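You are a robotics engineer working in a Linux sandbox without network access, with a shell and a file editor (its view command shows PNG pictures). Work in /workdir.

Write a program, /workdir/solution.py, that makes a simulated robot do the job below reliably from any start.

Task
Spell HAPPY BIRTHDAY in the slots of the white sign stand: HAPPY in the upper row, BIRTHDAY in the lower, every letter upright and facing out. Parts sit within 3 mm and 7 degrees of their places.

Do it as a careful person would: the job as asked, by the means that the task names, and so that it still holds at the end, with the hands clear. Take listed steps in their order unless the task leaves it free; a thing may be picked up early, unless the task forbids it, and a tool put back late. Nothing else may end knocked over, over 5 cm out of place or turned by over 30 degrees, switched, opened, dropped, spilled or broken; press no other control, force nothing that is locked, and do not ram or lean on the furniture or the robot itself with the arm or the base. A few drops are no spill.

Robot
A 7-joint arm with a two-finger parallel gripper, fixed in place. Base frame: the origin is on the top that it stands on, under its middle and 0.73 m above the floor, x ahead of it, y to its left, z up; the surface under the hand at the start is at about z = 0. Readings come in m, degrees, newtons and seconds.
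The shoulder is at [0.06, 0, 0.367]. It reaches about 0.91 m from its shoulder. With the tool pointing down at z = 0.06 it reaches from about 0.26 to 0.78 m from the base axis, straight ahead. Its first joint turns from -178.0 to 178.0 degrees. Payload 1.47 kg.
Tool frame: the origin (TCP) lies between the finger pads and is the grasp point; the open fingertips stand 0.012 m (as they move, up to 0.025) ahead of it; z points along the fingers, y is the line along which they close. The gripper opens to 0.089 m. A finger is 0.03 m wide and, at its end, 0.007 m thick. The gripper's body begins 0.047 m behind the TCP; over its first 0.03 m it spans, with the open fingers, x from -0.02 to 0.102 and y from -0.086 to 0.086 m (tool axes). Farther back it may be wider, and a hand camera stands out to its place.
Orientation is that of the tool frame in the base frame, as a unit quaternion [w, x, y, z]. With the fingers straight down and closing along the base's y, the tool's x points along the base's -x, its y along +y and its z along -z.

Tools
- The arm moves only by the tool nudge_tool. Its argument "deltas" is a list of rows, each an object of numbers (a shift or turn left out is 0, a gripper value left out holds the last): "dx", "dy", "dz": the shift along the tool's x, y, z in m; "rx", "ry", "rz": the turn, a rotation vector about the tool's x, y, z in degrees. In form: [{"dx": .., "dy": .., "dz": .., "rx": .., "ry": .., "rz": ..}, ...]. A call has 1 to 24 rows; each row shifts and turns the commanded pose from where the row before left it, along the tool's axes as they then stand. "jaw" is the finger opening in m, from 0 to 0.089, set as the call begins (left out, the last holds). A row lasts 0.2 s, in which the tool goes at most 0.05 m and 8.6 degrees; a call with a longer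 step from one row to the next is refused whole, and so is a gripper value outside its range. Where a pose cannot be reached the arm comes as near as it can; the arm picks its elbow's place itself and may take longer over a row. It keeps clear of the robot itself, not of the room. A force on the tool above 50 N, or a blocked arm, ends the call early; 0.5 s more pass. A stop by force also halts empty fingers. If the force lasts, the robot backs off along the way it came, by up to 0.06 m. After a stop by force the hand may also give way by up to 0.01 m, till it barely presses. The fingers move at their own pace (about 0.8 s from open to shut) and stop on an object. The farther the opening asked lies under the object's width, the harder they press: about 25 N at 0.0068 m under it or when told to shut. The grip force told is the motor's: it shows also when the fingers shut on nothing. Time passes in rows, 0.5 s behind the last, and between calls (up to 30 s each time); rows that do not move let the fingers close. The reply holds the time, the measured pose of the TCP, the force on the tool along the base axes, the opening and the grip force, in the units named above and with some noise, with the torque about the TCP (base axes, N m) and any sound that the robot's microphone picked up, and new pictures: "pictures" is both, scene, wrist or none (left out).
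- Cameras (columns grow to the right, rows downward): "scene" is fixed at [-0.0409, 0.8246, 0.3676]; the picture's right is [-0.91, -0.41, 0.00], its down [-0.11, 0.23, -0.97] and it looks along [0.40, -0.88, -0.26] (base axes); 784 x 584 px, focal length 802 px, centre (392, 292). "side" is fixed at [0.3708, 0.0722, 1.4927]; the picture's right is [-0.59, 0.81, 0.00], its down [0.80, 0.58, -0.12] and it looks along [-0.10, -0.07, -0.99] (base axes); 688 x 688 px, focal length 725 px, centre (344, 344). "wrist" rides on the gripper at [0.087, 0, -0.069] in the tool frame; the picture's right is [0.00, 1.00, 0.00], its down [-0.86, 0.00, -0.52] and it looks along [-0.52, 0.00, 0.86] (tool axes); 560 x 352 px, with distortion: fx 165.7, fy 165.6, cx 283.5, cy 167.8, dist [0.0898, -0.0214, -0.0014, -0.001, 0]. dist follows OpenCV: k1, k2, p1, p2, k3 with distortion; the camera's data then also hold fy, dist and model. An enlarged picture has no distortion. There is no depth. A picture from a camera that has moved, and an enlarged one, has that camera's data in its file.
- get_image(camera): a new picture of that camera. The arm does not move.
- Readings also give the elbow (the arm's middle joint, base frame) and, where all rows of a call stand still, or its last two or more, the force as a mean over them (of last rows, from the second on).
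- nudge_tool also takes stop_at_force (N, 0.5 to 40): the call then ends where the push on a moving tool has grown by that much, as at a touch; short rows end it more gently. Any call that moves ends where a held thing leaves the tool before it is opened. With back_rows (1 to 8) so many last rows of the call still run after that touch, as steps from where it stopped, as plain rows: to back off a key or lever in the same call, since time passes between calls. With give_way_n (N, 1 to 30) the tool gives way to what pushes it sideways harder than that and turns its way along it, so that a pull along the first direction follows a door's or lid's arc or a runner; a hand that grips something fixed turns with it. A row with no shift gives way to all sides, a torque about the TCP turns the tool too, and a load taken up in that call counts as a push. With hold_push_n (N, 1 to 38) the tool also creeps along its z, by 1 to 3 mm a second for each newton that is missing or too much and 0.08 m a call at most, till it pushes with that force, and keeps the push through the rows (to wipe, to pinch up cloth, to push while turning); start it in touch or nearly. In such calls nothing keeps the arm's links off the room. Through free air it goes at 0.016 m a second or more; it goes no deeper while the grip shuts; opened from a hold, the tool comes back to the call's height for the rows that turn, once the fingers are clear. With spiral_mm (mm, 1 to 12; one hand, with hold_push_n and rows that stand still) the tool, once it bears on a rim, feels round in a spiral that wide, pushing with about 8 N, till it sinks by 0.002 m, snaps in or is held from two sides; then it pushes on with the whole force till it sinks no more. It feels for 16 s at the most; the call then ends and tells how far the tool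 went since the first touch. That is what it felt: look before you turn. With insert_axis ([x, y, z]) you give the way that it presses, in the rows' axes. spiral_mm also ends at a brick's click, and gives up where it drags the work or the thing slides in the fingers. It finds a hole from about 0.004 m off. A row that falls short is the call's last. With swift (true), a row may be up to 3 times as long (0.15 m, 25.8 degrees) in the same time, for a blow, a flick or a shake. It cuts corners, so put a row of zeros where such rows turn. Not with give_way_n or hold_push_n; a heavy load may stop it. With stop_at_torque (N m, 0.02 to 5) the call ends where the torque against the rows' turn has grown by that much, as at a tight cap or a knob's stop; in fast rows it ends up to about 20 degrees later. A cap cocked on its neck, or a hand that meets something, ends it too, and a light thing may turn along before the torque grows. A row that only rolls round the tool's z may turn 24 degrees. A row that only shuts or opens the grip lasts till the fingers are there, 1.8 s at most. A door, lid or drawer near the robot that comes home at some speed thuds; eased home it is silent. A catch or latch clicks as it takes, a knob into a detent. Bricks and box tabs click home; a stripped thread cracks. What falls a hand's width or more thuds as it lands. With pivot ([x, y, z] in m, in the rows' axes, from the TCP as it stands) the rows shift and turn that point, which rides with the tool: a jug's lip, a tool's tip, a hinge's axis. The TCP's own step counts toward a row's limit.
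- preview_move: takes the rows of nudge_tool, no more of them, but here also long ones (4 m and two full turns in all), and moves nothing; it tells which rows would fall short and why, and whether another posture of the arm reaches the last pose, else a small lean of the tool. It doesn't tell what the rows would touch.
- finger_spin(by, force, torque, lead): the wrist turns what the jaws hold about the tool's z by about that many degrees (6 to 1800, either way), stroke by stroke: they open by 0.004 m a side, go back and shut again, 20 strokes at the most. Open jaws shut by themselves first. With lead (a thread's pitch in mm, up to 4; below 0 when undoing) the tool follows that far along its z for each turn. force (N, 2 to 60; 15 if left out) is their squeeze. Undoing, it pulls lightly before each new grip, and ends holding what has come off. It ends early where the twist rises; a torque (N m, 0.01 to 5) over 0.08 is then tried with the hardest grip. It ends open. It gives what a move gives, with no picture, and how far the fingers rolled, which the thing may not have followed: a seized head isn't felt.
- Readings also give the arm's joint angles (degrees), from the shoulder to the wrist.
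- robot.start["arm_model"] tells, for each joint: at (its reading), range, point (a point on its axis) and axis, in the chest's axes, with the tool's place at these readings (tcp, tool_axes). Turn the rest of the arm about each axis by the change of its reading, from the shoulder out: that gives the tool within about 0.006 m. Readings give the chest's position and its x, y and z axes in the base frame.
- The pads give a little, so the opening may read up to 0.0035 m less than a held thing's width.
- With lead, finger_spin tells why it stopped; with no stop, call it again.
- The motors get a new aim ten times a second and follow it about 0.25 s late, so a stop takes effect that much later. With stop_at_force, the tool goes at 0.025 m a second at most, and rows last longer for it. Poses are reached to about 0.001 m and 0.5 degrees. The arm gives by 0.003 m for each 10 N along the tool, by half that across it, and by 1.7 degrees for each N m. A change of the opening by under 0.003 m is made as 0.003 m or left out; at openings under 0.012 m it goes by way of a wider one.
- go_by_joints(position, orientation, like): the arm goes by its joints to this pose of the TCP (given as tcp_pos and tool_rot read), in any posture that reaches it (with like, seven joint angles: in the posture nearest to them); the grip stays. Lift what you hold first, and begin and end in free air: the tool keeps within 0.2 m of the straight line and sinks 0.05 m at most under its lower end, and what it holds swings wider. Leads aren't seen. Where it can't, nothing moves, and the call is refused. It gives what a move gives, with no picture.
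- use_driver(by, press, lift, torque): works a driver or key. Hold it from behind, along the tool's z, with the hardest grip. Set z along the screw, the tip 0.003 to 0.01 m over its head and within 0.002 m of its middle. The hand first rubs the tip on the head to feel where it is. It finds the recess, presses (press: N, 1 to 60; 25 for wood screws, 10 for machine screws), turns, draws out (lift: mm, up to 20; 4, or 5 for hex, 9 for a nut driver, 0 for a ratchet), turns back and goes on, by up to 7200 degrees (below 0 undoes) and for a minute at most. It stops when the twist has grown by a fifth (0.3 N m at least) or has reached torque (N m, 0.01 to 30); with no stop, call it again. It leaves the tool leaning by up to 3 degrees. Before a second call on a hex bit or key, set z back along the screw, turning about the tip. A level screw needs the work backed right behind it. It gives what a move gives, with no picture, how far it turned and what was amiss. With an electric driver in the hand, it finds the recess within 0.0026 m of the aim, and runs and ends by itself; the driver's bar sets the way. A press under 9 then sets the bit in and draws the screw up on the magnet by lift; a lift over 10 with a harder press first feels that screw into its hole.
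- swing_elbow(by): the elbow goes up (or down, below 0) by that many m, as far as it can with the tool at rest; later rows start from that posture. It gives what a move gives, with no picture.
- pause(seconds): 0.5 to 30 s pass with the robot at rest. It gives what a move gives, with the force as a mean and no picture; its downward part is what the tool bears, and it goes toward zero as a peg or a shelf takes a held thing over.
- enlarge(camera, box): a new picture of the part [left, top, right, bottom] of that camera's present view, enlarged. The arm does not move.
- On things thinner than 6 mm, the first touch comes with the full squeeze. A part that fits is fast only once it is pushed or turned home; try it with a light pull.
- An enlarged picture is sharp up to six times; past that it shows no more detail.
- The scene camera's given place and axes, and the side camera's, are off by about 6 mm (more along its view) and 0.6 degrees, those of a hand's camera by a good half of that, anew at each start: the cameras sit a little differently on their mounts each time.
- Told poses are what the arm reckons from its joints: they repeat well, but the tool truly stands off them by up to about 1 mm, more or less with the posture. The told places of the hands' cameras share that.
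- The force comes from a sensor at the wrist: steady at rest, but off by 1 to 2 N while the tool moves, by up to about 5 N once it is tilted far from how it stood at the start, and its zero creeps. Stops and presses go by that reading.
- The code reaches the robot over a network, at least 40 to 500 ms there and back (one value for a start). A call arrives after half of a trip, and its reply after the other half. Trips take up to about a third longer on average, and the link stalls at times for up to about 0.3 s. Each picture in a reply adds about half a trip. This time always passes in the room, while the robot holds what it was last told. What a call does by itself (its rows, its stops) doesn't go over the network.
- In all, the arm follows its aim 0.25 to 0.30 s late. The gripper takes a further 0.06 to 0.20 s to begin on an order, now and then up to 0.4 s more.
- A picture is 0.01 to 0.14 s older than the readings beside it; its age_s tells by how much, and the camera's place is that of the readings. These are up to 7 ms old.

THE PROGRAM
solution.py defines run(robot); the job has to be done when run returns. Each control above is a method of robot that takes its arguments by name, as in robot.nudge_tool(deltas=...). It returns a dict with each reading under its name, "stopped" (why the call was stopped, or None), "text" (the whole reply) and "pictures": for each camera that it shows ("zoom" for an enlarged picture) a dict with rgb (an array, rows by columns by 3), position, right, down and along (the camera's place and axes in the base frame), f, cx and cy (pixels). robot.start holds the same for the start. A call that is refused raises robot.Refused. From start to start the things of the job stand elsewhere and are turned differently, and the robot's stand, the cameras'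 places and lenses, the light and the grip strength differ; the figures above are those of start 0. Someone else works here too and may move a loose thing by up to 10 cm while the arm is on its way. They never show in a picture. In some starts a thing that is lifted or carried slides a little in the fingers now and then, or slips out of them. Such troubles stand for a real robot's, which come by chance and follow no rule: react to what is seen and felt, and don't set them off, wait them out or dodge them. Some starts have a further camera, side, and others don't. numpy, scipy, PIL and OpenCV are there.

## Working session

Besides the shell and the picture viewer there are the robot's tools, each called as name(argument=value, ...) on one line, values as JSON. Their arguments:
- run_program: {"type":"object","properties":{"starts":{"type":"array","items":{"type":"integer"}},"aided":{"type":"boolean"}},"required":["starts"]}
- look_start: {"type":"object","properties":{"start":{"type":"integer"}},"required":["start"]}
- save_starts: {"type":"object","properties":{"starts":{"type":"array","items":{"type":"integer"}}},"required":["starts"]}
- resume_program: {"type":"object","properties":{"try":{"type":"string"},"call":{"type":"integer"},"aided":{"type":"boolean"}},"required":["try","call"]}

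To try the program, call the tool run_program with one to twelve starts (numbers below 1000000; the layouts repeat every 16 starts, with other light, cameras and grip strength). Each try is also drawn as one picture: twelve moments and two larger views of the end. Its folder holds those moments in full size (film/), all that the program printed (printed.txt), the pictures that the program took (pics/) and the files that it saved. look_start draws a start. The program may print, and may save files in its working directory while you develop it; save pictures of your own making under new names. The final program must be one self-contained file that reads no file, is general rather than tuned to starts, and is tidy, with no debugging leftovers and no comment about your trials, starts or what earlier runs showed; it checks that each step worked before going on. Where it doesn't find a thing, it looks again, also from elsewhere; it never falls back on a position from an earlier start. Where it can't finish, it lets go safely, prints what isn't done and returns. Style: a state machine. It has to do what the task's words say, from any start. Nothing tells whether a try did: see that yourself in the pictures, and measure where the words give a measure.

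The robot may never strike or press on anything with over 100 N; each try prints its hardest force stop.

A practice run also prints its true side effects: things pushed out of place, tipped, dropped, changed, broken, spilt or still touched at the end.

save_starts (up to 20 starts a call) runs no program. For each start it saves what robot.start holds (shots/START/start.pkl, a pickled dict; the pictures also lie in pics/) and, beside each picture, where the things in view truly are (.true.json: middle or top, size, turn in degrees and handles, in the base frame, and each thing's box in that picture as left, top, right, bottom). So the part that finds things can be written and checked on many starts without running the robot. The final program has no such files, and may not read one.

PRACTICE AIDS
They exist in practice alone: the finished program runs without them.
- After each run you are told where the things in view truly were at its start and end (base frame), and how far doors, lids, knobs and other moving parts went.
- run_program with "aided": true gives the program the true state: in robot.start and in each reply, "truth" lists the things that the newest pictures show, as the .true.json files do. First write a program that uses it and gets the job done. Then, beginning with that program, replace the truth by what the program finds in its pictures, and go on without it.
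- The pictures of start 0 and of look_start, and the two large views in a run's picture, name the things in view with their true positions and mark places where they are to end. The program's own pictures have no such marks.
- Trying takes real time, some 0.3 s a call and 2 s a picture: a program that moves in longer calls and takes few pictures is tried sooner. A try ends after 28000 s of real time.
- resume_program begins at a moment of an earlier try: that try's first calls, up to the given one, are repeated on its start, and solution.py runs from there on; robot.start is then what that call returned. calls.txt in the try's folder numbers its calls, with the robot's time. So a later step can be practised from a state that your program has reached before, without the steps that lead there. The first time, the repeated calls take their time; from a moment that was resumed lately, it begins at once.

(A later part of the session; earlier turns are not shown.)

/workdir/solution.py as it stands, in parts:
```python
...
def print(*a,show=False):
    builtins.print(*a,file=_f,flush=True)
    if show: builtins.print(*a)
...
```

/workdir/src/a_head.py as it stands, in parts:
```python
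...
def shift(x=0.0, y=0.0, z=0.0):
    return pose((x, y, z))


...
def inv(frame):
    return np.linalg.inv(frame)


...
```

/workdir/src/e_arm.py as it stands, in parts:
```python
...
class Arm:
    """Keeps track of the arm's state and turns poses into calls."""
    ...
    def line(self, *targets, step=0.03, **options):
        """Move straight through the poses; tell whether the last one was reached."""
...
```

run_program(starts=[0,1,2,3,5,6,7,10], aided=true)

```text
start 0: the program ran to its end; ended at 545 s after 312 calls; force stops 0; side effects: none; picture: runs/013_start0/film.png
truly, at the start (base frame, m): sign stand middle [0.365, -0.072, 0.033], turned 56.0 degrees; letter tile middle [0.28, -0.416, 0.035], turned -92.0 degrees; letter tile middle [0.265, 0.147, 0.035], turned -90.0 degrees; letter tile middle [0.375, 0.333, 0.035], turned 90.0 degrees; letter tile middle [0.393, -0.359, 0.035], turned -92.0 degrees; letter tile middle [0.285, -0.293, 0.035], turned -92.0 degrees; letter tile middle [0.388, -0.483, 0.035], turned -92.0 degrees; letter tile middle [0.265, 0.271, 0.035], turned -90.0 degrees; letter tile middle [0.375, 0.209, 0.035], turned -90.0 degrees; letter tile middle [0.265, 0.333, 0.035], turned 90.0 degrees; letter tile middle [0.375, 0.147, 0.035], turned -90.0 degrees; letter tile middle [0.39, -0.421, 0.035], turned -92.0 degrees; letter tile middle [0.278, -0.478, 0.035], turned -92.0 degrees; letter tile middle [0.375, 0.271, 0.035], turned -90.0 degrees; favour jar lid middle [0.565, 0.0, 0.081], turned 90.0 degrees; favour jar middle [0.565, 0.0, 0.043], turned 90.0 degrees
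truly, at the end (base frame, m): sign stand middle [0.365, -0.072, 0.033], turned 56.0 degrees; letter tile middle [0.301, -0.113, 0.08], turned 56.0 degrees; letter tile middle [0.321, -0.084, 0.08], turned 56.0 degrees; letter tile middle [0.34, -0.055, 0.08], turned 56.0 degrees; letter tile middle [0.36, -0.026, 0.08], turned 56.0 degrees; letter tile middle [0.379, 0.003, 0.08], turned 56.0 degrees; letter tile middle [0.322, -0.191, 0.038], turned 56.0 degrees; letter tile middle [0.342, -0.161, 0.038], turned 56.0 degrees; letter tile middle [0.362, -0.133, 0.038], turned 56.0 degrees; letter tile middle [0.382, -0.104, 0.038], turned 56.0 degrees; letter tile middle [0.401, -0.074, 0.038], turned 56.0 degrees; letter tile middle [0.421, -0.046, 0.038], turned 56.0 degrees; letter tile middle [0.44, -0.016, 0.038], turned 56.0 degrees; letter tile middle [0.46, 0.013, 0.038], turned 56.0 degrees; favour jar lid middle [0.565, 0.0, 0.081], turned 90.0 degrees; favour jar middle [0.565, 0.0, 0.043], turned 90.0 degrees
NEW before5 spare letter [0.395, -0.297, 0.035] -92.0 0
NEW before5 right letter board [0.361, -0.389, 0.01] -92.0 0
NEW before6 spare letter [0.283, -0.355, 0.035] -92.0 0
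  in hand 9 [-0.3  0.1 -4.4] 0

start 1: the program ran to its end; ended at 489 s after 320 calls; force stops 0; side effects: none; picture: runs/013_start1/film.png
truly, at the start (base frame, m): sign stand middle [0.433, 0.049, 0.033], turned -58.0 degrees; letter tile middle [0.175, -0.261, 0.035], turned -118.0 degrees; letter tile middle [0.548, 0.172, 0.035], turned -136.0 degrees; letter tile middle [0.758, 0.223, 0.035], turned 44.0 degrees; letter tile middle [0.302, -0.258, 0.035], turned -118.0 degrees; letter tile middle [0.234, -0.152, 0.035], turned -118.0 degrees; letter tile middle [0.242, -0.367, 0.035], turned -118.0 degrees; letter tile middle [0.637, 0.259, 0.035], turned -136.0 degrees; letter tile middle [0.669, 0.137, 0.035], turned -136.0 degrees; letter tile middle [0.681, 0.302, 0.035], turned 44.0 degrees; letter tile middle [0.625, 0.093, 0.035], turned -136.0 degrees; letter tile middle [0.272, -0.313, 0.035], turned -118.0 degrees; letter tile middle [0.146, -0.315, 0.035], turned -118.0 degrees; letter tile middle [0.713, 0.18, 0.035], turned -136.0 degrees; spare letter middle [0.331, -0.204, 0.035], turned -118.0 degrees; spare letter middle [0.205, -0.206, 0.035], turned -118.0 degrees
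truly, at the end (base frame, m): sign stand middle [0.433, 0.049, 0.033], turned -58.0 degrees; letter tile middle [0.422, 0.124, 0.08], turned -58.0 degrees; letter tile middle [0.441, 0.095, 0.08], turned -58.0 degrees; letter tile middle [0.459, 0.064, 0.08], turned -58.0 degrees; letter tile middle [0.478, 0.034, 0.08], turned -58.0 degrees; letter tile middle [0.496, 0.005, 0.08], turned -58.0 degrees; letter tile middle [0.342, 0.136, 0.038], turned -58.0 degrees; letter tile middle [0.361, 0.107, 0.038], turned -58.0 degrees; letter tile middle [0.38, 0.077, 0.038], turned -58.0 degrees; letter tile middle [0.398, 0.047, 0.038], turned -58.0 degrees; letter tile middle [0.416, 0.017, 0.038], turned -58.0 degrees; letter tile middle [0.435, -0.012, 0.038], turned -58.0 degrees; letter tile middle [0.453, -0.042, 0.038], turned -58.0 degrees; letter tile middle [0.472, -0.072, 0.038], turned -59.0 degrees; spare letter middle [0.592, 0.215, 0.035], turned -136.0 degrees; left letter board middle [0.67, 0.18, 0.01], turned -136.0 degrees
NEW before5 right letter board [0.26, -0.271, 0.01] -118.0 0
NEW before6 spare letter [0.592, 0.215, 0.035] -136.0 0
NEW before10 favour jar lid [0.647, -0.152, 0.081] 45.0 0
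NEW before1 left letter board [0.67, 0.18, 0.01] -136.0 0
NEW before3 letter tile [0.461, 0.062, 0.084] -58.0 9

start 2: the program ran to its end; ended at 605 s after 396 calls; force stops 0; side effects: none; picture: runs/013_start2/film.png
truly, at the start (base frame, m): sign stand middle [0.311, -0.068, 0.033], turned -8.0 degrees; letter tile middle [0.273, -0.462, 0.035], turned -91.0 degrees; letter tile middle [0.284, 0.08, 0.035], turned -82.0 degrees; letter tile middle [0.368, 0.28, 0.035], turned 98.0 degrees; letter tile middle [0.384, -0.402, 0.035], turned -91.0 degrees; letter tile middle [0.276, -0.338, 0.035], turned -91.0 degrees; letter tile middle [0.382, -0.526, 0.035], turned -91.0 degrees; letter tile middle [0.267, 0.203, 0.035], turned -82.0 degrees; letter tile middle [0.384, 0.157, 0.035], turned -82.0 degrees; letter tile middle [0.259, 0.265, 0.035], turned 98.0 degrees; letter tile middle [0.393, 0.095, 0.035], turned -82.0 degrees; letter tile middle [0.383, -0.464, 0.035], turned -91.0 degrees; letter tile middle [0.272, -0.524, 0.035], turned -91.0 degrees; letter tile middle [0.376, 0.218, 0.035], turned -82.0 degrees; spare letter middle [0.274, -0.4, 0.035], turned -91.0 degrees; spare letter middle [0.386, -0.34, 0.035], turned -91.0 degrees
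truly, at the end (base frame, m): sign stand middle [0.311, -0.068, 0.033], turned -8.0 degrees; letter tile middle [0.246, -0.028, 0.08], turned -8.0 degrees; letter tile middle [0.281, -0.033, 0.08], turned -8.0 degrees; letter tile middle [0.316, -0.038, 0.08], turned -8.0 degrees; letter tile middle [0.35, -0.043, 0.08], turned -8.0 degrees; letter tile middle [0.385, -0.049, 0.08], turned -8.0 degrees; letter tile middle [0.186, -0.081, 0.038], turned -8.0 degrees; letter tile middle [0.245, -0.09, 0.037], turned 172.0 degrees; letter tile middle [0.335, -0.088, 0.03], turned -102.0 degrees; letter tile middle [0.289, -0.096, 0.038], turned -8.0 degrees; letter tile middle [0.267, -0.162, 0.006], turned 127.0 degrees; letter tile middle [0.388, -0.109, 0.038], turned -89.0 degrees; letter tile middle [0.389, -0.107, 0.078], turned -2.0 degrees; letter tile middle [0.43, -0.12, 0.048], turned -14.0 degrees; spare letter middle [0.275, 0.142, 0.035], turned -82.0 degrees; favour jar lid middle [0.565, -0.05, 0.081], turned 90.0 degrees
NEW before5 right letter board [0.354, -0.432, 0.01] -91.0 0
NEW before6 letter tile [0.19, -0.082, 0.044] -8.0 13
NEW before6 spare letter [0.275, 0.142, 0.035] -82.0 0
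NEW before7 letter tile [0.189, -0.082, 0.042] -8.0 10
NEW before7 letter tile [0.247, -0.09, 0.037] 172.0 118
NEW before8 letter tile [0.334, -0.087, 0.03] -102.0 90
NEW before8 favour jar lid [0.565, -0.05, 0.081] 90.0 0
NEW before9 letter tile [0.245, -0.09, 0.038] 172.0 121
NEW before10 letter tile [0.267, -0.162, 0.006] 127.0 90
NEW before11 letter tile [0.39, -0.109, 0.038] -84.0 90
NEW before11 favour jar [0.565, -0.05, 0.043] 90.0 0
NEW before0 letter tile [0.388, -0.109, 0.038] -87.0 90
NEW before0 letter tile [0.43, -0.12, 0.048] -14.0 25
NEW before1 left letter board [0.35, 0.183, 0.01] -82.0 0

start 3: the program ran to its end; ended at 557 s after 345 calls; force stops 0; side effects: none; picture: runs/013_start3/film.png
truly, at the start (base frame, m): sign stand middle [0.291, -0.173, 0.033], turned -89.0 degrees; letter tile middle [0.265, -0.511, 0.035], turned -90.0 degrees; letter tile middle [0.265, 0.047, 0.035], turned -90.0 degrees; letter tile middle [0.375, 0.233, 0.035], turned 90.0 degrees; letter tile middle [0.375, -0.449, 0.035], turned -90.0 degrees; letter tile middle [0.265, -0.387, 0.035], turned -90.0 degrees; letter tile middle [0.375, -0.573, 0.035], turned -90.0 degrees; letter tile middle [0.265, 0.171, 0.035], turned -90.0 degrees; letter tile middle [0.375, 0.109, 0.035], turned -90.0 degrees; letter tile middle [0.265, 0.233, 0.035], turned 90.0 degrees; letter tile middle [0.375, 0.047, 0.035], turned -90.0 degrees; letter tile middle [0.375, -0.511, 0.035], turned -90.0 degrees; letter tile middle [0.265, -0.573, 0.035], turned -90.0 degrees; letter tile middle [0.375, 0.171, 0.035], turned -90.0 degrees; favour jar lid middle [0.565, -0.1, 0.081], turned 90.0 degrees; favour jar middle [0.565, -0.1, 0.043], turned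 90.0 degrees
truly, at the end (base frame, m): sign stand middle [0.291, -0.173, 0.033], turned -89.0 degrees; letter tile middle [0.319, -0.102, 0.08], turned -89.0 degrees; letter tile middle [0.32, -0.138, 0.08], turned -89.0 degrees; letter tile middle [0.32, -0.172, 0.08], turned -89.0 degrees; letter tile middle [0.321, -0.207, 0.08], turned -89.0 degrees; letter tile middle [0.322, -0.242, 0.08], turned -89.0 degrees; letter tile middle [0.257, -0.05, 0.038], turned -89.0 degrees; letter tile middle [0.258, -0.085, 0.038], turned -89.0 degrees; letter tile middle [0.258, -0.121, 0.038], turned -89.0 degrees; letter tile middle [0.259, -0.156, 0.038], turned -89.0 degrees; letter tile middle [0.26, -0.19, 0.038], turned -89.0 degrees; letter tile middle [0.26, -0.226, 0.038], turned -89.0 degrees; letter tile middle [0.262, -0.261, 0.038], turned -89.0 degrees; letter tile middle [0.262, -0.295, 0.038], turned -89.0 degrees; favour jar lid middle [0.565, -0.1, 0.081], turned 90.0 degrees; spare letter middle [0.375, -0.387, 0.035], turned -90.0 degrees
NEW before5 spare letter [0.375, -0.387, 0.035] -90.0 0
NEW before5 right letter board [0.345, -0.48, 0.01] -90.0 0
NEW before6 spare letter [0.265, 0.109, 0.035] -90.0 0
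NEW before6 left letter board [0.345, 0.14, 0.01] -90.0 0
NEW before10 spare letter [0.265, -0.449, 0.035] -90.0 0

start 5: the program ran to its end; ended at 508 s after 323 calls; force stops 0; side effects: none; picture: runs/013_start5/film.png
truly, at the start (base frame, m): sign stand middle [0.224, 0.289, 0.033], turned -90.0 degrees; letter tile middle [0.299, -0.053, 0.035], turned -99.0 degrees; letter tile middle [0.265, 0.497, 0.035], turned -90.0 degrees; letter tile middle [0.375, 0.683, 0.035], turned 90.0 degrees; letter tile middle [0.417, -0.01, 0.035], turned -99.0 degrees; letter tile middle [0.319, 0.069, 0.035], turned -99.0 degrees; letter tile middle [0.397, -0.132, 0.035], turned -99.0 degrees; letter tile middle [0.265, 0.621, 0.035], turned -90.0 degrees; letter tile middle [0.375, 0.559, 0.035], turned -90.0 degrees; letter tile middle [0.265, 0.683, 0.035], turned 90.0 degrees; letter tile middle [0.375, 0.497, 0.035], turned -90.0 degrees; letter tile middle [0.407, -0.071, 0.035], turned -99.0 degrees; letter tile middle [0.288, -0.114, 0.035], turned -99.0 degrees; letter tile middle [0.375, 0.621, 0.035], turned -90.0 degrees; spare letter middle [0.427, 0.051, 0.035], turned -99.0 degrees; spare letter middle [0.309, 0.008, 0.035], turned -99.0 degrees
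truly, at the end (base frame, m): sign stand middle [0.224, 0.289, 0.033], turned -90.0 degrees; letter tile middle [0.255, 0.359, 0.08], turned -90.0 degrees; letter tile middle [0.254, 0.325, 0.08], turned -90.0 degrees; letter tile middle [0.255, 0.289, 0.08], turned -90.0 degrees; letter tile middle [0.255, 0.254, 0.08], turned -90.0 degrees; letter tile middle [0.255, 0.219, 0.08], turned -90.0 degrees; letter tile middle [0.194, 0.411, 0.038], turned -90.0 degrees; letter tile middle [0.193, 0.377, 0.038], turned -90.0 degrees; letter tile middle [0.193, 0.342, 0.038], turned -90.0 degrees; letter tile middle [0.193, 0.307, 0.038], turned -90.0 degrees; letter tile middle [0.193, 0.272, 0.038], turned -90.0 degrees; letter tile middle [0.194, 0.237, 0.038], turned -90.0 degrees; letter tile middle [0.193, 0.202, 0.038], turned -90.0 degrees; letter tile middle [0.193, 0.167, 0.038], turned -90.0 degrees; favour jar lid middle [0.565, 0.35, 0.081], turned 90.0 degrees; spare letter middle [0.265, 0.559, 0.035], turned -90.0 degrees
NEW before5 right letter board [0.383, -0.035, 0.01] -99.0 0
NEW before6 spare letter [0.265, 0.559, 0.035] -90.0 0
NEW before6 left letter board [0.345, 0.59, 0.01] -90.0 0
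NEW before8 letter tile [0.193, 0.338, 0.043] -90.0 10
NEW before2 favour jar lid [0.565, 0.35, 0.081] 90.0 0

start 6: the program ran to its end; ended at 486 s after 311 calls; force stops 0; side effects: none; picture: runs/013_start6/film.png
truly, at the start (base frame, m): sign stand middle [0.331, -0.068, 0.033], turned -95.0 degrees; letter tile middle [0.282, -0.41, 0.035], turned -88.0 degrees; letter tile middle [0.269, 0.147, 0.035], turned -91.0 degrees; letter tile middle [0.382, 0.332, 0.035], turned 89.0 degrees; letter tile middle [0.391, -0.345, 0.035], turned -88.0 degrees; letter tile middle [0.279, -0.286, 0.035], turned -88.0 degrees; letter tile middle [0.394, -0.469, 0.035], turned -88.0 degrees; letter tile middle [0.271, 0.271, 0.035], turned -91.0 degrees; letter tile middle [0.38, 0.208, 0.035], turned -91.0 degrees; letter tile middle [0.272, 0.333, 0.035], turned 89.0 degrees; letter tile middle [0.379, 0.146, 0.035], turned -91.0 degrees; letter tile middle [0.392, -0.407, 0.035], turned -88.0 degrees; letter tile middle [0.284, -0.472, 0.035], turned -88.0 degrees; letter tile middle [0.381, 0.27, 0.035], turned -91.0 degrees; spare letter middle [0.27, 0.209, 0.035], turned -91.0 degrees; left letter board middle [0.351, 0.239, 0.01], turned -91.0 degrees
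truly, at the end (base frame, m): sign stand middle [0.331, -0.068, 0.033], turned -95.0 degrees; letter tile middle [0.367, -0.001, 0.08], turned -95.0 degrees; letter tile middle [0.364, -0.036, 0.08], turned -95.0 degrees; letter tile middle [0.361, -0.071, 0.08], turned -95.0 degrees; letter tile middle [0.358, -0.106, 0.08], turned -95.0 degrees; letter tile middle [0.355, -0.141, 0.08], turned -95.0 degrees; letter tile middle [0.311, 0.057, 0.038], turned -95.0 degrees; letter tile middle [0.308, 0.022, 0.038], turned -95.0 degrees; letter tile middle [0.305, -0.013, 0.038], turned -95.0 degrees; letter tile middle [0.301, -0.048, 0.038], turned -95.0 degrees; letter tile middle [0.299, -0.083, 0.038], turned -95.0 degrees; letter tile middle [0.295, -0.118, 0.038], turned -95.0 degrees; letter tile middle [0.292, -0.153, 0.038], turned -95.0 degrees; letter tile middle [0.289, -0.187, 0.038], turned -95.0 degrees; favour jar lid middle [0.565, 0.0, 0.081], turned 90.0 degrees; favour jar middle [0.565, 0.0, 0.043], turned 90.0 degrees
NEW before5 spare letter [0.389, -0.283, 0.035] -88.0 0
NEW before5 right letter board [0.362, -0.377, 0.01] -88.0 0
NEW before7 favour jar lid [0.565, 0.0, 0.081] 90.0 0
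NEW before11 spare letter [0.281, -0.348, 0.035] -88.0 0
NEW before1 favour jar [0.565, 0.0, 0.043] 90.0 0

start 7: the program ran to its end; ended at 501 s after 353 calls; force stops 0; side effects: none; picture: runs/013_start7/film.png
truly, at the start (base frame, m): sign stand middle [0.239, -0.223, 0.033], turned -95.0 degrees; letter tile middle [0.268, -0.576, 0.035], turned -88.0 degrees; letter tile middle [0.291, 0.0, 0.035], turned -90.0 degrees; letter tile middle [0.401, 0.186, 0.035], turned 90.0 degrees; letter tile middle [0.375, -0.51, 0.035], turned -88.0 degrees; letter tile middle [0.263, -0.452, 0.035], turned -88.0 degrees; letter tile middle [0.38, -0.634, 0.035], turned -88.0 degrees; letter tile middle [0.291, 0.124, 0.035], turned -90.0 degrees; letter tile middle [0.401, 0.062, 0.035], turned -90.0 degrees; letter tile middle [0.291, 0.186, 0.035], turned 90.0 degrees; letter tile middle [0.401, 0.0, 0.035], turned -90.0 degrees; letter tile middle [0.378, -0.572, 0.035], turned -88.0 degrees; letter tile middle [0.27, -0.638, 0.035], turned -88.0 degrees; letter tile middle [0.401, 0.124, 0.035], turned -90.0 degrees; kraft party bag middle [0.565, 0.01, 0.059]; left letter board middle [0.371, 0.093, 0.01], turned -90.0 degrees
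truly, at the end (base frame, m): sign stand middle [0.239, -0.223, 0.033], turned -95.0 degrees; letter tile middle [0.35, -0.449, 0.029], turned -87.0 degrees; letter tile middle [0.272, -0.191, 0.08], turned -95.0 degrees; letter tile middle [0.269, -0.226, 0.08], turned -95.0 degrees; letter tile middle [0.266, -0.261, 0.08], turned -95.0 degrees; letter tile middle [0.263, -0.295, 0.08], turned -95.0 degrees; letter tile middle [0.22, -0.098, 0.038], turned -96.0 degrees; letter tile middle [0.216, -0.133, 0.038], turned -95.0 degrees; letter tile middle [0.213, -0.168, 0.038], turned -95.0 degrees; letter tile middle [0.21, -0.202, 0.038], turned -95.0 degrees; letter tile middle [0.207, -0.238, 0.038], turned -96.0 degrees; letter tile middle [0.197, -0.333, 0.037], turned 85.0 degrees; letter tile middle [0.193, -0.277, 0.038], turned -173.0 degrees; letter tile middle [0.14, -0.514, 0.006], turned 117.0 degrees; spare letter middle [0.379, -0.447, 0.035], turned -88.0 degrees; favour jar lid middle [0.565, -0.15, 0.081], turned 90.0 degrees
NEW before5 spare letter [0.373, -0.448, 0.035] -88.0 0
NEW before5 right letter board [0.346, -0.542, 0.01] -88.0 0
NEW before6 spare letter [0.291, 0.062, 0.035] -90.0 0
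NEW before9 spare letter [0.265, -0.514, 0.035] -88.0 0
LOST 10 [ 0.2317 -0.3259  0.1898] 36, 0.677, -0.002]
ft_force: [-0.1, 0.1, 0.4]
torque: [-0.03, -0.05, 0.01]
grip_width: 0.0039
grip_force: 0.0
joint angles: [-59.0, -5.4, -3.2, 148.4, -0.9, 37.0, -146.6]
elbow: [0.0698, -0.023, 0.664]
chest position: [0.0, 0.0, 0.3668]
chest axes: [[1.0, 0.0, 0.0], [0.0, 1.0, 0.0], [0.0, 0.0, 1.0]]
NEW lost10 letter tile [0.197, -0.334, 0.037] 85.0 114
NEW before12 letter tile [0.193, -0.277, 0.038] -173.0 90
NEW before0 letter tile [0.14, -0.514, 0.006] 117.0 90
LOST 0 [ 0.3235 -0.1901  0.19  ] 677, 0.736, -0.001]
ft_force: [-0.1, 0.0, 0.4]
torque: [-0.01, -0.02, 0.0]
grip_width: 0.0045
grip_force: 0.0
joint angles: [-35.7, -13.8, -0.2, 157.0, -0.1, 36.7, 59.1]
elbow: [0.0438, 0.0109, 0.6641]
chest position: [0.0, 0.0, 0.3668]
chest axes: [[1.0, 0.0, 0.0], [0.0, 1.0, 0.0], [0.0, 0.0, 1.0]]
NEW lost0 letter tile [0.351, -0.449, 0.029] -87.0 51
NEW lost0 favour jar lid [0.565, -0.15, 0.081] 90.0 0
NEW lost0 favour jar [0.565, -0.15, 0.043] 90.0 0
NEW before1 spare letter [0.379, -0.447, 0.035] -88.0 19

start 10: the program ran to its end; ended at 376 s after 298 calls; force stops 0; side effects: none; picture: runs/013_start10/film.png
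truly, at the start (base frame, m): sign stand middle [0.261, -0.3, 0.033], turned -28.0 degrees; letter tile middle [0.282, -0.625, 0.035], turned -113.0 degrees; letter tile middle [0.324, -0.112, 0.037], turned -82.0 degrees; letter tile middle [0.408, 0.087, 0.04], turned 98.0 degrees; letter tile middle [0.407, -0.611, 0.035], turned -113.0 degrees; letter tile middle [0.33, -0.511, 0.035], turned -113.0 degrees; letter tile middle [0.359, -0.725, 0.035], turned -113.0 degrees; letter tile middle [0.307, 0.011, 0.037], turned -82.0 degrees; letter tile middle [0.424, -0.036, 0.04], turned -82.0 degrees; letter tile middle [0.299, 0.073, 0.037], turned 98.0 degrees; letter tile middle [0.433, -0.097, 0.04], turned -82.0 degrees; letter tile middle [0.383, -0.668, 0.035], turned -113.0 degrees; letter tile middle [0.258, -0.682, 0.035], turned -113.0 degrees; letter tile middle [0.416, 0.026, 0.04], turned -82.0 degrees; spare letter middle [0.306, -0.568, 0.035], turned -113.0 degrees; spare letter middle [0.431, -0.553, 0.035], turned -113.0 degrees
truly, at the end (base frame, m): sign stand middle [0.261, -0.3, 0.033], turned -28.0 degrees; letter tile middle [0.248, -0.379, 0.014], turned -46.0 degrees; letter tile middle [0.239, -0.255, 0.086], turned -28.0 degrees; letter tile middle [0.274, -0.273, 0.08], turned -28.0 degrees; letter tile middle [0.306, -0.289, 0.08], turned -28.0 degrees; letter tile middle [0.336, -0.306, 0.08], turned -28.0 degrees; letter tile middle [0.359, -0.725, 0.035], turned -113.0 degrees; letter tile middle [0.169, -0.286, 0.038], turned -28.0 degrees; letter tile middle [0.2, -0.303, 0.038], turned -28.0 degrees; letter tile middle [0.231, -0.319, 0.038], turned -28.0 degrees; letter tile middle [0.262, -0.335, 0.038], turned -28.0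 degrees; letter tile middle [0.293, -0.352, 0.038], turned -28.0 degrees; letter tile middle [0.324, -0.367, 0.038], turned -28.0 degrees; letter tile middle [0.355, -0.384, 0.038], turned -28.0 degrees; spare letter middle [0.315, -0.05, 0.037], turned -82.0 degrees; favour jar lid middle [0.565, -0.25, 0.081], turned 90.0 degrees
NEW before5 right letter board [0.368, -0.628, 0.01] -113.0 0
NO GRASP 5
NEW before7 spare letter [0.315, -0.05, 0.037] -82.0 2
LOST 0 [ 0.246  -0.2908  0.1898]  -0.242, 0.002]
ft_force: [-0.2, -0.4, -0.3]
torque: [0.06, -0.03, 0.0]
grip_width: 0.0044
grip_force: 0.0
joint angles: [-58.8, -9.9, 1.3, 153.1, 0.6, 36.6, -30.0]
elbow: [0.0621, -0.0009, 0.6648]
chest position: [0.0002, -0.0, 0.3669]
chest axes: [[1.0, 0.0, 0.0], [0.0, 1.0, 0.0], [0.0, 0.0, 1.0]]
NEW lost0 letter tile [0.248, -0.379, 0.014] -46.0 90
NEW before2 letter tile [0.239, -0.255, 0.086] -28.0 13
NEW before2 left letter board [0.391, -0.009, 0.014] -82.0 2
NEW before3 favour jar lid [0.565, -0.25, 0.081] 90.0 0
```

```bash
cd /workdir
for s in 2; do grep -E "^==|grasp|^  (shut|lift|over|low|insert|in hand|depth|placed)" runs/013_start$s/log.txt | cut -c1-210 | head -72; done
```

```text
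== tile 5 [0.382, -0.526, 0.035]
  grasp 112 -22 0
  shut [-0.1 -0.4  0.5] [-62.3, 68.8, -0.3, 52.2, 10.9, 78.8, 24.4] F [0.0, 0.1, 0.2] g 0.0122 20.2 t 67.1 
  lift [ 0.  -0.3 -0.1] [-62.2, 57.8, -0.9, 50.6, 11.0, 91.3, 26.3] F [0.0, -0.1, -0.4] g 0.0122 20.1 t 69.3 
  over [-0.5  0.   0.8] [-24.6, -22.7, -0.8, 174.4, -8.9, 49.7, -10.0] F [-0.1, -0.1, 0.1] g 0.0122 20.4 t 74.5 
  low [-0.4  0.   0.8] [-26.6, -4.4, -0.7, 174.2, -13.6, 31.8, -6.0] F [0.0, -0.1, -0.1] g 0.0122 20.8 t 77.2 
  in hand 5 [-0.9 -0.5 -0.8] 0
  insert [ 0.4 -0.2 14.9] [-26.9, -0.9, -0.9, 173.6, -15.1, 29.0, -4.8] F [-0.3, -0.1, 0.3] g 0.0122 20.3 t 78.8 ["stopped in row 4: the force on the tool changed by as much as was asked; the commanded pose now
  depth 0.1
  placed [ 4.6  0.3 20. ] 13 -8.0 [0.015, 0.072]
== tile 6 [0.267, 0.203, 0.035]
  grasp 97 0 0
  shut [ 0.   0.  -0.7] [43.7, 12.3, 0.3, 163.9, -1.9, 3.8, 128.0] F [-0.3, -0.1, 0.3] g 0.0122 16.3 t 132.6 
  lift [-0.2 -0.3  0.4] [42.6, -21.5, 2.1, 163.4, 1.1, 38.1, 125.8] F [-0.3, 0.0, -0.4] g 0.0122 16.0 t 134.7 
  over [-0.5  0.3  0. ] [56.1, 35.1, -103.8, 165.1, -121.6, -40.9, 86.6] F [-0.2, 0.0, -0.4] g 0.0122 16.0 t 149.1 
  low [-0.2  0.  32.2] [49.3, 30.9, -96.1, 165.9, -117.4, -34.9, 82.4] F [-0.1, 0.2, -0.5] g 0.0122 16.1 t 151.0 ["stopped in row 4: the force on the tool changed by as much as was asked; the commanded pose now
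  in hand 6 [ 0.3 -0.4  0.8] 0
  insert [ 0.1 -0.6 53.3] [48.1, 30.2, -95.3, 166.0, -116.8, -34.3, 81.6] F [0.1, -0.1, 0.8] g 0.0122 15.7 t 152.3 ["stopped in row 3: the force on the tool changed by as much as was asked; the commanded pose n
  depth -38.3
  placed [27.2  0.3 13. ] 118 172.0 [0.012, 0.061]
== tile 7 [0.384, 0.157, 0.035]
  grasp 62 -8 0
  shut [ 0.  -0.2 -0. ] [29.5, 19.0, -0.9, 149.4, 41.2, 11.8, 70.3] F [0.0, 0.3, -0.2] g 0.0122 20.6 t 213.4 
  lift [ 0.3  0.  -0.2] [34.3, -8.0, -11.7, 151.8, 10.6, 34.6, 96.1] F [0.2, 0.0, -0.4] g 0.0122 20.6 t 215.6 
  over [-0.2 -0.3  0. ] [-17.8, -20.1, -7.6, 173.1, -8.6, 34.9, -9.3] F [0.3, 0.0, -0.3] g 0.0122 20.5 t 220.6 
  low [ 0.  -0.7 21.7] [-17.7, -9.9, -7.9, 173.2, -9.0, 24.5, -9.0] F [0.5, 0.2, -0.2] g 0.0122 20.3 t 223.0 ["stopped in row 5: the force on the tool changed by as much as was asked; the commanded pose now lie
  in hand 7 [0.3 0.1 0.3] 0
  insert [ 0.7 -0.2 43.3] [-17.6, -9.4, -7.9, 173.1, -8.9, 24.2, -8.9] F [0.3, 0.3, 0.2] g 0.0122 19.5 t 224.3 ["stopped in row 3: the force on the tool changed by as much as was asked; the commanded pose now l
  depth -28.3
  placed [-8.8  0.2 13. ] 120 172.0 [0.012, 0.062]
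== tile 8 [0.259, 0.265, 0.035]
  grasp 15 0 0
  shut [-0.4  0.2 -0.2] [52.2, 16.0, 0.6, 156.0, -1.8, 7.9, -43.6] F [0.3, 0.1, 0.0] g 0.0122 20.3 t 248.8 
  lift [-0.4  0.   0.5] [50.8, -12.6, 2.5, 155.6, 0.7, 37.0, -45.5] F [0.4, 0.1, -0.3] g 0.0122 20.7 t 251.0 
  over [-0.9  0.5 -0.5] [-22.2, -17.6, -0.9, 173.4, -0.2, 24.3, -14.7] F [0.1, 0.0, -0.2] g 0.0122 20.2 t 255.6 
  low [-0.3 -0.1 -0.3] [-21.1, 0.5, -1.4, 172.6, 1.8, 7.0, -16.2] F [0.2, -0.2, -0.5] g 0.0122 20.5 t 258.4 
  in hand 8 [ 0.  -0.7  0.3] 0
  insert [ 0.1 -0.   2.4] [-22.6, 7.9, 1.1, 171.4, 5.0, 0.8, -18.4] F [0.1, -0.1, -0.2] g 0.0122 20.9 t 260.5 ["stopped in row 6: the force on the tool changed by as much as was asked; the commanded pose now li
  depth 12.6
  placed [-0.4  0.2 14. ] 0 -8.0 [0.012, 0.064]
== tile 9 [0.393, 0.095, 0.035]
  grasp 13 0 0
  shut [-0.3  0.1 -0. ] [16.4, 17.4, -0.3, 153.2, 0.5, 9.5, 97.5] F [0.4, 0.0, -0.1] g 0.0122 15.9 t 305.4 
  lift [-0.6  0.1  0.4] [16.6, -9.7, -0.7, 152.8, -0.2, 36.9, 98.1] F [0.5, 0.5, -0.5] g 0.0122 16.0 t 307.4 
  over [-0.2  0.2  0. ] [-21.0, -10.5, 0.1, 166.9, -0.3, 23.6, -12.6] F [0.4, 0.2, -0.1] g 0.0122 16.5 t 312.1 
  low [0.6 0.1 3.4] [-20.9, 3.6, -0.1, 166.3, -0.8, 10.1, -12.2] F [0.7, 0.1, 0.6] g 0.0122 16.5 t 315.1 ["stopped in row 6: the force on the tool changed by as much as was asked; the commanded pose now lies on
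  in hand 9 [-0.6 -0.   0.6] 0
  insert [ 0.6  0.  25.9] [-20.9, 3.8, -0.1, 166.3, -0.8, 10.0, -12.3] F [0.5, 0.2, -0.3] g 0.0122 16.2 t 316.4 ["stopped in row 3: the force on the tool changed by as much as was asked; the commanded pose now 
  depth -10.9
  placed [ 7.9 15.4  6. ] 90 -102.0 [0.024, 0.036]
== tile 10 [0.383, -0.464, 0.035]
  grasp 9 0 0
  shut [-0.3  0.2 -0.1] [-53.8, 42.2, -1.5, 104.5, 2.1, 33.2, 34.1] F [0.2, 0.2, 0.0] g 0.0122 20.3 t 340.6 
  lift [-0.4 -0.1 -0.3] [-52.4, 27.3, -3.2, 103.7, 1.8, 49.3, 34.5] F [0.6, 0.4, -0.4] g 0.0122 20.8 t 342.8 
  over [-0.3  0.  -0.1] [-19.7, -4.2, 0.1, 160.2, 0.4, 24.2, -12.0] F [0.2, 0.2, -0.1] g 0.0122 19.5 t 346.5 
  low [-0.8  0.1  3.8] [-19.6, 7.6, 0.0, 159.9, 0.7, 12.6, -12.2] F [0.3, 0.2, 0.4] g 0.0122 20.9 t 349.5 ["stopped in row 6: the force on the tool changed by as much as was asked; the commanded pose now lies o
  in hand 10 [-0.8 -0.3  0.2] 0
  insert [-0.1  0.  26.2] [-19.5, 7.9, 0.0, 159.6, 0.5, 12.8, -12.1] F [0.5, -0.1, 0.7] g 0.0122 20.5 t 350.7 ["stopped in row 3: the force on the tool changed by as much as was asked; the commanded pose now li
  depth -11.2
  placed [-26.   14.5   6. ] 90 -102.0 [0.024, 0.036]
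== tile 11 [0.272, -0.524, 0.035]
  grasp 9 0 0
  shut [-0.4 -0.1  0.1] [-67.3, 42.3, -0.8, 104.2, 1.3, 33.7, 22.1] F [0.5, 0.2, 0.1] g 0.0122 20.3 t 374.2 
  lift [-0.3  0.4 -0.5] [-66.1, 27.3, -2.2, 103.9, 1.6, 49.1, 22.0] F [0.6, 0.3, -0.1] g 0.0122 20.1 t 376.2 
  over [ 0.2 -0.7  0. ] [-18.2, 1.4, -0.3, 153.3, 0.0, 25.3, -10.4] F [0.4, 0.1, -0.3] g 0.0122 20.3 t 381.4 
  low [-0.2  0.1 20. ] [-18.0, 8.2, -0.3, 153.4, 0.1, 18.4, -10.4] F [0.3, 0.3, 0.4] g 0.0122 20.6 t 383.8 ["stopped in row 5: the force on the tool changed by as much as was asked; the commanded pose now lies 
  in hand 11 [-0.1 -0.2  0. ] 0
  insert [-0.  -0.  42.6] [-18.0, 8.3, -0.3, 153.4, 0.1, 18.3, -10.4] F [0.4, 0.0, -0.3] g 0.0122 20.9 t 385.0 ["stopped in row 3: the force on the tool changed by as much as was asked; the commanded pose now l
  depth -27.6
  placed [-2.6  1.5 14. ] 90 -33.0 [0.024, 0.052]
== tile 12 [0.376, 0.218, 0.035]
  grasp 10 0 0
```

```bash
cd /workdir && for s in 0 1 3 5 6 7 10; do echo "start $s"; grep -E "grasp|in hand|depth|LOST" runs/013_start$s/log.txt | cut -c1-60 | paste -sd' ' | sed 's/grasp/\n/g; s/in hand//g' | tr -s ' ' | paste -sd'|' ; done
```

```text
start 0
 | 9 0 0 5 [0.1 0.1 0.3] 0 depth 12.4 | 12 0 180 6 [ 0.6 0.4 -0.7] 0 depth 11.9 | 11 0 0 7 [0. 0.7 0.1] 0 depth 12.6 | 11 0 180 8 [0.5 0.7 0.2] 0 depth 12.7 | 11 0 0 9 [-0.3 0.1 -4.4] 0 depth 7.9 | 9 0 0 10 [0.4 0. 0.5] 0 depth 12.2 | 8 0 0 11 [ 0.7 -0. -0.7] 0 depth 11.8 | 9 0 0 12 [-0.1 -0.1 0.5] 0 depth 12.7 | 11 0 180 0 [ 1.2 -0.3 0.6] 0 depth 1.5 | 16 0 180 1 [ 0.2 0.2 -0.2] 0 depth 11.7 | 11 0 0 2 [0.1 0.3 0.1] 0 depth 11.8 | 10 0 0 3 [ 0.2 -0.1 -0.8] 0 depth 11.4 | 11 0 180 4 [-0.6 0.1 -0.2] 0 depth 12.3
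start 1
 | 11 0 180 5 [ 0.4 -0.1 0.3] 0 depth 12.9 | 9 0 180 6 [-0.2 -0. 0.8] 0 depth 12.6 | 9 0 180 7 [ 0.2 -0.5 -0.1] 0 depth 12.6 | 9 0 0 8 [-1.6 0.1 0.7] 0 depth 2.1 | 8 0 180 9 [-0.1 -0.1 0.2] 0 depth 1.7 | 10 0 0 10 [ 0.2 -0.1 -0.9] 0 depth 12.0 | 11 0 0 11 [-0.2 0.2 0.7] 0 depth 12.5 | 7 0 0 12 [-0. 0.4 0.5] 0 depth 2.3 | 12 0 0 0 [-0. 0.2 0.3] 0 depth 12.3 | 8 0 0 1 [-0.8 -0.3 -0.4] 0 depth 12.1 | 48 8 0 2 [-1.2 0.1 -0.7] 0 depth 0.2 | 10 0 180 3 [ 0.3 -0.1 0.2] 0 depth -14.6 | 47 0 180 4 [-0.2 0.6 0. ] 0 depth 0.9
start 3
 | 84 0 180 5 [-1. -1.6 0.6] 0 depth 12.8 | 82 0 180 6 [-2.4 -1.2 -0.3] 0 depth 12.5 | 44 0 0 7 [-0.5 -0.4 0.2] 0 depth 12.2 | 15 0 0 8 [ 0.1 -1.4 0.2] 0 depth 12.4 | 14 0 0 9 [-0.5 -1.2 0.7] 0 depth 12.7 | 10 0 180 10 [-0.1 -1. 0.9] 0 depth 12.8 | 9 0 0 11 [-0.4 -0.8 0.6] 0 depth 12.8 | 11 0 0 12 [-0.9 -0.3 -0.7] 0 depth 11.9 | 10 0 180 0 [ 0.6 -1.1 -0.4] 0 depth 1.8 | 78 0 0 1 [-0.3 -1.3 0.1] 0 depth 11.8 | 11 0 0 2 [-1.2 -0.6 0.5] 0 depth 12.1 | 9 0 0 3 [ 1.2 -0.9 -0.1] 0 depth 1.6 | 9 0 0 4 [ 0.2 -1.1 0.5] 0 depth 0.9
start 5
 | 9 0 180 5 [ 0.5 0.9 -0.2] 0 depth 12.0 | 9 0 180 6 [-0.7 0.7 -0.4] 0 depth 11.5 | 8 0 0 7 [-0.8 0.1 -0.2] 0 depth 1.3 | 14 0 0 8 [0.5 0.2 1. ] 0 depth 12.6 | 10 0 180 9 [-0.2 -0.4 -0.1] 0 depth 12.0 | 13 0 0 10 [-0.3 0. -0.2] 0 depth 12.0 | 25 0 0 11 [ 0.5 -0.1 -0.4] 0 depth 8.6 | 79 0 180 12 [-0.6 -0. -0.4] 0 depth 9.1 | 16 0 180 0 [0.5 0.2 0.3] 0 depth 12.1 | 8 0 0 1 [-0.2 0.1 0.1] 0 depth 11.9 | 80 16 0 2 [ 1.4 0.9 -0.7] 0 depth 11.8 | 11 0 180 3 [-0.3 0.4 0.8] 0 depth 12.7 | 15 0 0 4 [-0.6 0.5 -0.2] 0 depth 11.9
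start 6
 | 11 0 0 5 [ 0. -0.1 0.7] 0 depth 12.2 | 14 0 0 6 [-0.3 -0.1 0.5] 0 depth 12.2 | 17 0 180 7 [0.9 0.3 0.4] 0 depth 12.4 | 15 0 0 8 [ 0.5 0. -0.1] 0 depth 11.8 | 14 0 0 9 [ 0.6 -0.1 0.6] 0 depth 12.6 | 11 0 0 10 [ 0.7 -0.5 0.9] 0 depth 12.7 | 11 0 0 11 [ 0.7 0.5 -0.4] 0 depth 12.1 | 11 0 0 12 [ 0.1 0.3 -0.6] 0 depth 12.0 | 10 0 180 0 [ 0. -0.4 -0.2] 0 depth 11.7 | 15 0 0 1 [-0.1 -0.2 0.5] 0 depth 12.5 | 10 0 0 2 [-0.1 -0.3 -0.6] 0 depth 11.7 | 10 0 180 3 [-0.6 0.1 -0.3] 0 depth 11.7 | 11 0 180 4 [ 0.9 0.1 -0.6] 0 depth 11.9
start 7
 | 90 -8 180 5 [ 0.4 -0.7 0.1] 0 depth 1.8 | 89 0 180 6 [ 0.8 -0.2 0.2] 0 depth 12.9 | 66 0 0 7 [-0. -0. -0.1] 0 depth 12.3 | 15 0 180 8 [-0.5 0.3 -0.3] 0 depth 12.4 | 13 0 180 9 [0.4 0.3 0.8] 0 depth 12.4 | 9 0 180 LOST 10 [ 0.2317 -0.3259 0.1898] 36, 0.677, -0.002] | 9 0 0 11 [ 0.3 -0.3 1.2] 0 depth -32.7 | 10 0 180 12 [0.5 0.3 0.4] 0 depth -27.4 | 11 0 0 LOST 0 [ 0.3235 -0.1901 0.19 ] 677, 0.736, -0.001] | 50 0 180 1 [0.1 0.3 0.4] 0 depth 12.3 | 11 0 0 2 [-0.7 -0.2 -0.4] 0 depth 12.4 | 9 0 0 3 [-0.7 -0.1 0.2] 0 depth 12.7 | 9 0 180 4 [-0.2 0.2 -0.3] 0 depth 1.4
start 10
 | 16 0 0 6 [ 0.9 -0.4 0.2] 0 depth 1.2 | 11 0 0 7 [ 0.2 -0.1 -0.2] 0 depth 12.7 | 14 0 0 8 [-0.5 -0. -0.8] 0 depth 11.7 | 10 0 180 9 [ 0.3 -0. 0.2] 0 depth 2.1 | 96 -16 180 10 [ 0.9 0.3 -2.3] 2 depth -1.2 | 7 0 0 11 [-0.2 0.1 0.5] 0 depth 1.5 | 9 0 180 12 [0.2 0.4 0.7] 0 depth 2.0 | 10 0 0 LOST 0 [ 0.246 -0.2908 0.1898] -0.242, 0.002] | 13 0 0 1 [-0.1 0.2 0. ] 0 depth 1.4 | 11 0 0 2 [ 0.5 -0.4 -0.1] 0 depth 1.2 | 8 0 0 3 [-0.3 -0. -0.2] 0 depth 1.7 | 7 0 0 4 [-0.6 0.4 -1.7] 0 depth -0.9
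```

```bash
cd /workdir && for d in runs/012* runs/013*; do echo $d $(stat -c '%w' $d | cut -c12-19) $(ls $d/pics | head -1) $(stat -c '%y' $d/pics/$(ls $d/pics | head -1) | cut -c12-19) $(stat -c '%y' $d/log.pkl $d/film.png | cut -c12-19) $(ls $d/pics/*.png | wc -l); done; grep -B12 -A3 "LOST" runs/013_start7/log.txt | cut -c1-200 | grep -vE "^(torque|elbow|chest|grip_|joint)" | head -40; nproc; ls runs/013_start7 runs/013_start7/pics | head -20
```

```text
runs/012_start4 18:18:07 000_scene.json 00:00:00 18:26:30 00:00:00 114
runs/013_start0 18:36:08 000_scene.json 00:00:00 18:48:26 00:00:00 136
runs/013_start1 18:35:41 000_scene.json 00:00:00 18:46:51 00:00:00 139
runs/013_start10 18:36:10 000_scene.json 00:00:00 18:45:01 00:00:00 130
runs/013_start2 18:35:41 000_scene.json 00:00:00 18:49:22 00:00:00 163
runs/013_start3 18:36:09 000_scene.json 00:00:00 18:48:43 00:00:00 142
runs/013_start5 18:35:41 000_scene.json 00:00:00 18:47:20 00:00:00 139
runs/013_start6 18:36:10 000_scene.json 00:00:00 18:46:56 00:00:00 136
runs/013_start7 18:35:41 000_scene.json 00:00:00 18:47:09 00:00:00 152
  away [-0.6  0.9  0.3] [-53.2, -24.6, -5.9, 165.7, -3.8, 38.6, -140.4] F [-0.2, 0.0, 0.2] g 0.024 0.2 t 263.1 
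== tile 10 [0.378, -0.572, 0.035]
  grasp 9 0 180
  goto cost 3 [ -61.   44.   -0.   75.    0.   60. -153.]
  jump [ 0.2  0.  -0.3] [-60.5, 44.6, -0.5, 75.0, 0.2, 60.6, -152.8] F [-0.4, 0.2, 0.3] g 0.024 0.1 t 266.6 
  hover [ 0.2 -0.4  0.6] [-60.8, 51.4, -0.1, 76.8, 0.0, 51.7, -152.8] F [-0.3, -0.2, 0.5] g 0.0339 0.0 t 267.8 
  down [ 0.1  0.  -0.7] [-61.0, 57.2, 0.1, 75.6, -0.2, 47.2, -152.7] F [-0.2, -0.1, 0.4] g 0.0339 0.0 t 270.5 
  shut [ 0.2  0.  -0.4] [-61.0, 57.2, 0.1, 75.6, -0.2, 47.2, -152.7] F [-0.3, -0.2, 0.3] g 0.012 19.1 t 271.8 
  lift [0.  0.4 0. ] [-61.4, 44.4, 0.7, 75.3, -0.6, 60.3, -152.5] F [-0.2, -0.2, 0.3] g 0.012 19.2 t 273.9 
  refused [ -62.  -17.    0.  160.    0.   37. -147.]
  goto cost 9 [ -62.   -6.    0.  149.    0.   37. -147.]
  jump [ 0.2 -0.2 -0.2] [-59.0, -5.4, -3.2, 148.4, -0.9, 37.0, -146.6] F [-0.1, 0.1, 0.4] g 0.0039 0.0 t 278.1 
LOST 10 [ 0.2317 -0.3259  0.1898] 36, 0.677, -0.002]
ft_force: [-0.1, 0.1, 0.4]
--
  goto cost 0 [-78.  14.  -0. 122.   0.  44.  42.]
  jump [-0.1  0.7 -0.1] [-81.8, 13.5, 3.7, 122.6, -1.2, 43.9, 42.6] F [-0.1, 0.0, 0.4] g 0.024 0.0 t 356.9 
  grasp 11 0 0
  goto cost 3 [-70.  36.  -0.  90.   0.  54.  18.]
  jump [-0.6  0.1  0.1] [-71.4, 35.6, 1.5, 90.3, -1.1, 54.1, 18.4] F [-0.2, 0.1, 0.4] g 0.024 0.0 t 360.1 
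  hover [ 0.2  0.2 -0.1] [-70.8, 43.3, 0.8, 91.7, -0.7, 45.0, 18.3] F [-0.2, 0.0, 0.6] g 0.0339 0.1 t 362.1 
  down [ 0.1 -0.3  0.1] [-70.4, 49.4, 0.4, 90.5, -0.4, 40.1, 18.1] F [-0.1, 0.2, 0.5] g 0.0339 0.0 t 364.8 
  shut [ 0.1 -0.4  0.2] [-70.4, 49.4, 0.4, 90.5, -0.4, 40.1, 18.1] F [-0.2, 0.1, 0.5] g 0.012 19.5 t 366.1 
  lift [-0.4  0.2 -0.6] [-69.7, 35.7, -0.6, 90.2, 0.4, 54.1, 17.5] F [-0.4, 0.1, -0.2] g 0.012 19.1 t 368.1 
  refused [-36. -28.   0. 168.   0.  40.  59.]
  goto cost 10 [-36. -14.   0. 157.   0.  37.  59.]
  jump [-0.1  1.   0. ] [-35.7, -13.8, -0.2, 157.0, -0.1, 36.7, 59.1] F [-0.1, 0.0, 0.4] g 0.0045 0.0 t 371.6 
LOST 0 [ 0.3235 -0.1901  0.19  ] 677, 0.736, -0.001]
ft_force: [-0.1, 0.0, 0.4]
2
runs/013_start7:
calls.txt
film
film.png
log.pkl
log.txt
pics
printed.txt
solution.py

runs/013_start7/pics:
000_scene.json
000_scene.png
000_side.json
000_side.png
000_wrist.json
000_wrist.png
002_zoom.json
002_zoom.png
005_zoom.json
```

```bash
cd /workdir && grep -n -m12 -E "^==|^  (low|insert|over)" runs/013_start6/log.txt | cut -c1-140; sed -n 28,62p runs/013_start6/calls.txt | paste -sd' '
```

```text
24:== tile 5 [0.394, -0.469, 0.035]
48:  over [-0.3  0.3 -0.2] [11.0, -15.8, 2.3, 171.9, 1.0, 23.9, 107.4] F [0.0, 0.0, 0.0] g 0.0121 17.8 t 94.5 
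49:  low [0.3 0.4 0.3] [9.6, 1.5, 2.8, 171.1, -2.2, 7.4, 109.6] F [0.0, -0.3, -0.2] g 0.0121 17.3 t 97.9 
51:  insert [0.5 0.5 2.8] [11.7, 8.6, -0.5, 170.0, -6.0, 1.4, 112.3] F [-0.3, 0.0, 3.1] g 0.0121 17.5 t 100.6 ["stopped in row 6: the force 
56:== tile 6 [0.271, 0.271, 0.035]
66:  over [-0.4  0.   0.1] [3.8, -17.8, 1.6, 173.5, 1.0, 24.3, 99.4] F [-0.2, -0.1, -0.2] g 0.0121 18.9 t 123.3 
67:  low [ 0.3 -0.2  0.5] [2.7, 0.2, 2.1, 172.7, -0.5, 7.0, 100.4] F [0.1, -0.1, 0.0] g 0.0121 18.7 t 126.7 
69:  insert [0.5 0.1 2.8] [4.3, 7.8, -0.2, 171.6, -3.3, 0.6, 102.4] F [0.0, -0.2, -0.1] g 0.0121 18.7 t 129.5 ["stopped in row 6: the force 
74:== tile 7 [0.38, 0.208, 0.035]
85:  over [-0.2 -0.1 -0.1] [-1.6, -18.5, -1.8, 174.1, -1.4, 24.5, -87.2] F [-0.1, -0.2, -0.1] g 0.0121 19.2 t 153.3 
86:  low [ 0.  -0.1  0.6] [-0.8, -0.3, -2.3, 173.4, -0.3, 6.8, -88.0] F [0.1, -0.2, 0.1] g 0.0121 19.5 t 156.7 
88:  insert [0.  0.4 2.6] [-2.0, 7.5, -0.1, 172.3, 2.4, 0.2, -89.7] F [0.0, -0.2, 0.7] g 0.0121 19.4 t 159.4 ["stopped in row 6: the force o
28 50.3 s go_by_joints 29 50.6 s enlarge 30 51.0 s enlarge 31 51.5 s enlarge 32 51.9 s get_image 33 53.9 s go_by_joints 34 54.1 s enlarge 35 57.6 s go_by_joints 36 57.9 s enlarge 37 63.9 s go_by_joints 38 64.2 s enlarge 39 68.1 s go_by_joints 40 68.4 s enlarge 41 73.6 s go_by_joints 42 74.0 s enlarge 43 76.7 s go_by_joints 44 77.0 s enlarge 45 79.9 s go_by_joints 46 81.4 s nudge_tool 47 81.7 s enlarge 48 84.7 s nudge_tool 49 85.0 s enlarge 50 86.6 s nudge_tool 51 89.1 s nudge_tool 52 89.4 s enlarge 53 92.4 s go_by_joints 54 92.7 s enlarge 55 94.5 s nudge_tool 56 94.8 s enlarge 57 97.9 s nudge_tool 58 98.1 s enlarge 59 100.6 s nudge_tool 60 102.1 s nudge_tool 61 104.1 s nudge_tool 62 104.4 s enlarge
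```

```bash
cd /workdir && cat > ex2.py <<'E'

np.set_printoptions(suppress=True,precision=1,linewidth=200)
def run(robot):
    class R:
        Refused=robot.Refused
        def __getattr__(s,n): return getattr(robot,n)
    r=R();r.start=robot.nudge_tool(deltas=[{'dx':0}],pictures='wrist')
    arm=Arm(r);H=arm.tool
    f=open('log.txt','w')
    def say(tag):
        q=arm.reply;print(tag,(inv(H)@arm.tool)[:3,3]*1000,'F',H[:3,:3].T@q['ft_force'],'T',H[:3,:3].T@q['torque']*1000,round(q['time_s'],1),(q['stopped'] or '')[:30],'|'.join(l for l in q['text'].split('\n') if ': [' not in l and not l.startswith(('time_s','grip_','stopped')))[:200],file=f,flush=True)
    def back(): arm.line(arm.tool@shift(z=-0.012) if False else shift(z=H[2,3]-0.004-arm.tool[2,3])@arm.aim,step=0.01)
    for ax in(0,1):
        for d in(-2.4,-1.6,-1.2,-0.8,-0.4,0,0.4,0.8,1.2,1.6,2.4):
            o=np.zeros(3);o[ax]=d/1000
            arm.line(H@shift(*o)@shift(z=0.004));arm.line(H@shift(*o)@shift(z=0.016),step=0.002,stop_at_force=4);say(f'{"xy"[ax]} {d}');back()
    for o in([1.6,0],[-1.6,0],[0,1.6],[0,-1.6],[2.5,0],[1.5,1.5]):
        S=H@shift(o[0]/1000,o[1]/1000)
        arm.line(S@shift(z=0.004));arm.line(S@shift(z=0.016),step=0.001,stop_at_force=15,give_way_n=1);say(f'give {o}');back()
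    for o in([1.6,0],[0,-1.6],[-2.5,0],[1.8,1.8]):
        S=H@shift(o[0]/1000,o[1]/1000)
        arm.line(S@shift(z=0.004));arm.line(S@shift(z=0.016),step=0.002,stop_at_force=3);say(f'touch {o}')
        arm.line(arm.aim,hold_push_n=5,spiral_mm=3);say(f'spiral {o}');arm.aim=arm.tool;back()
        print(robot.enlarge(camera='wrist',box=[200,100,360,230])['truth'][:2],file=f)
E
cat src/a_head.py src/b_kin.py src/c_view.py src/e_arm.py ex2.py > solution.py
```

```text
(no output)
```

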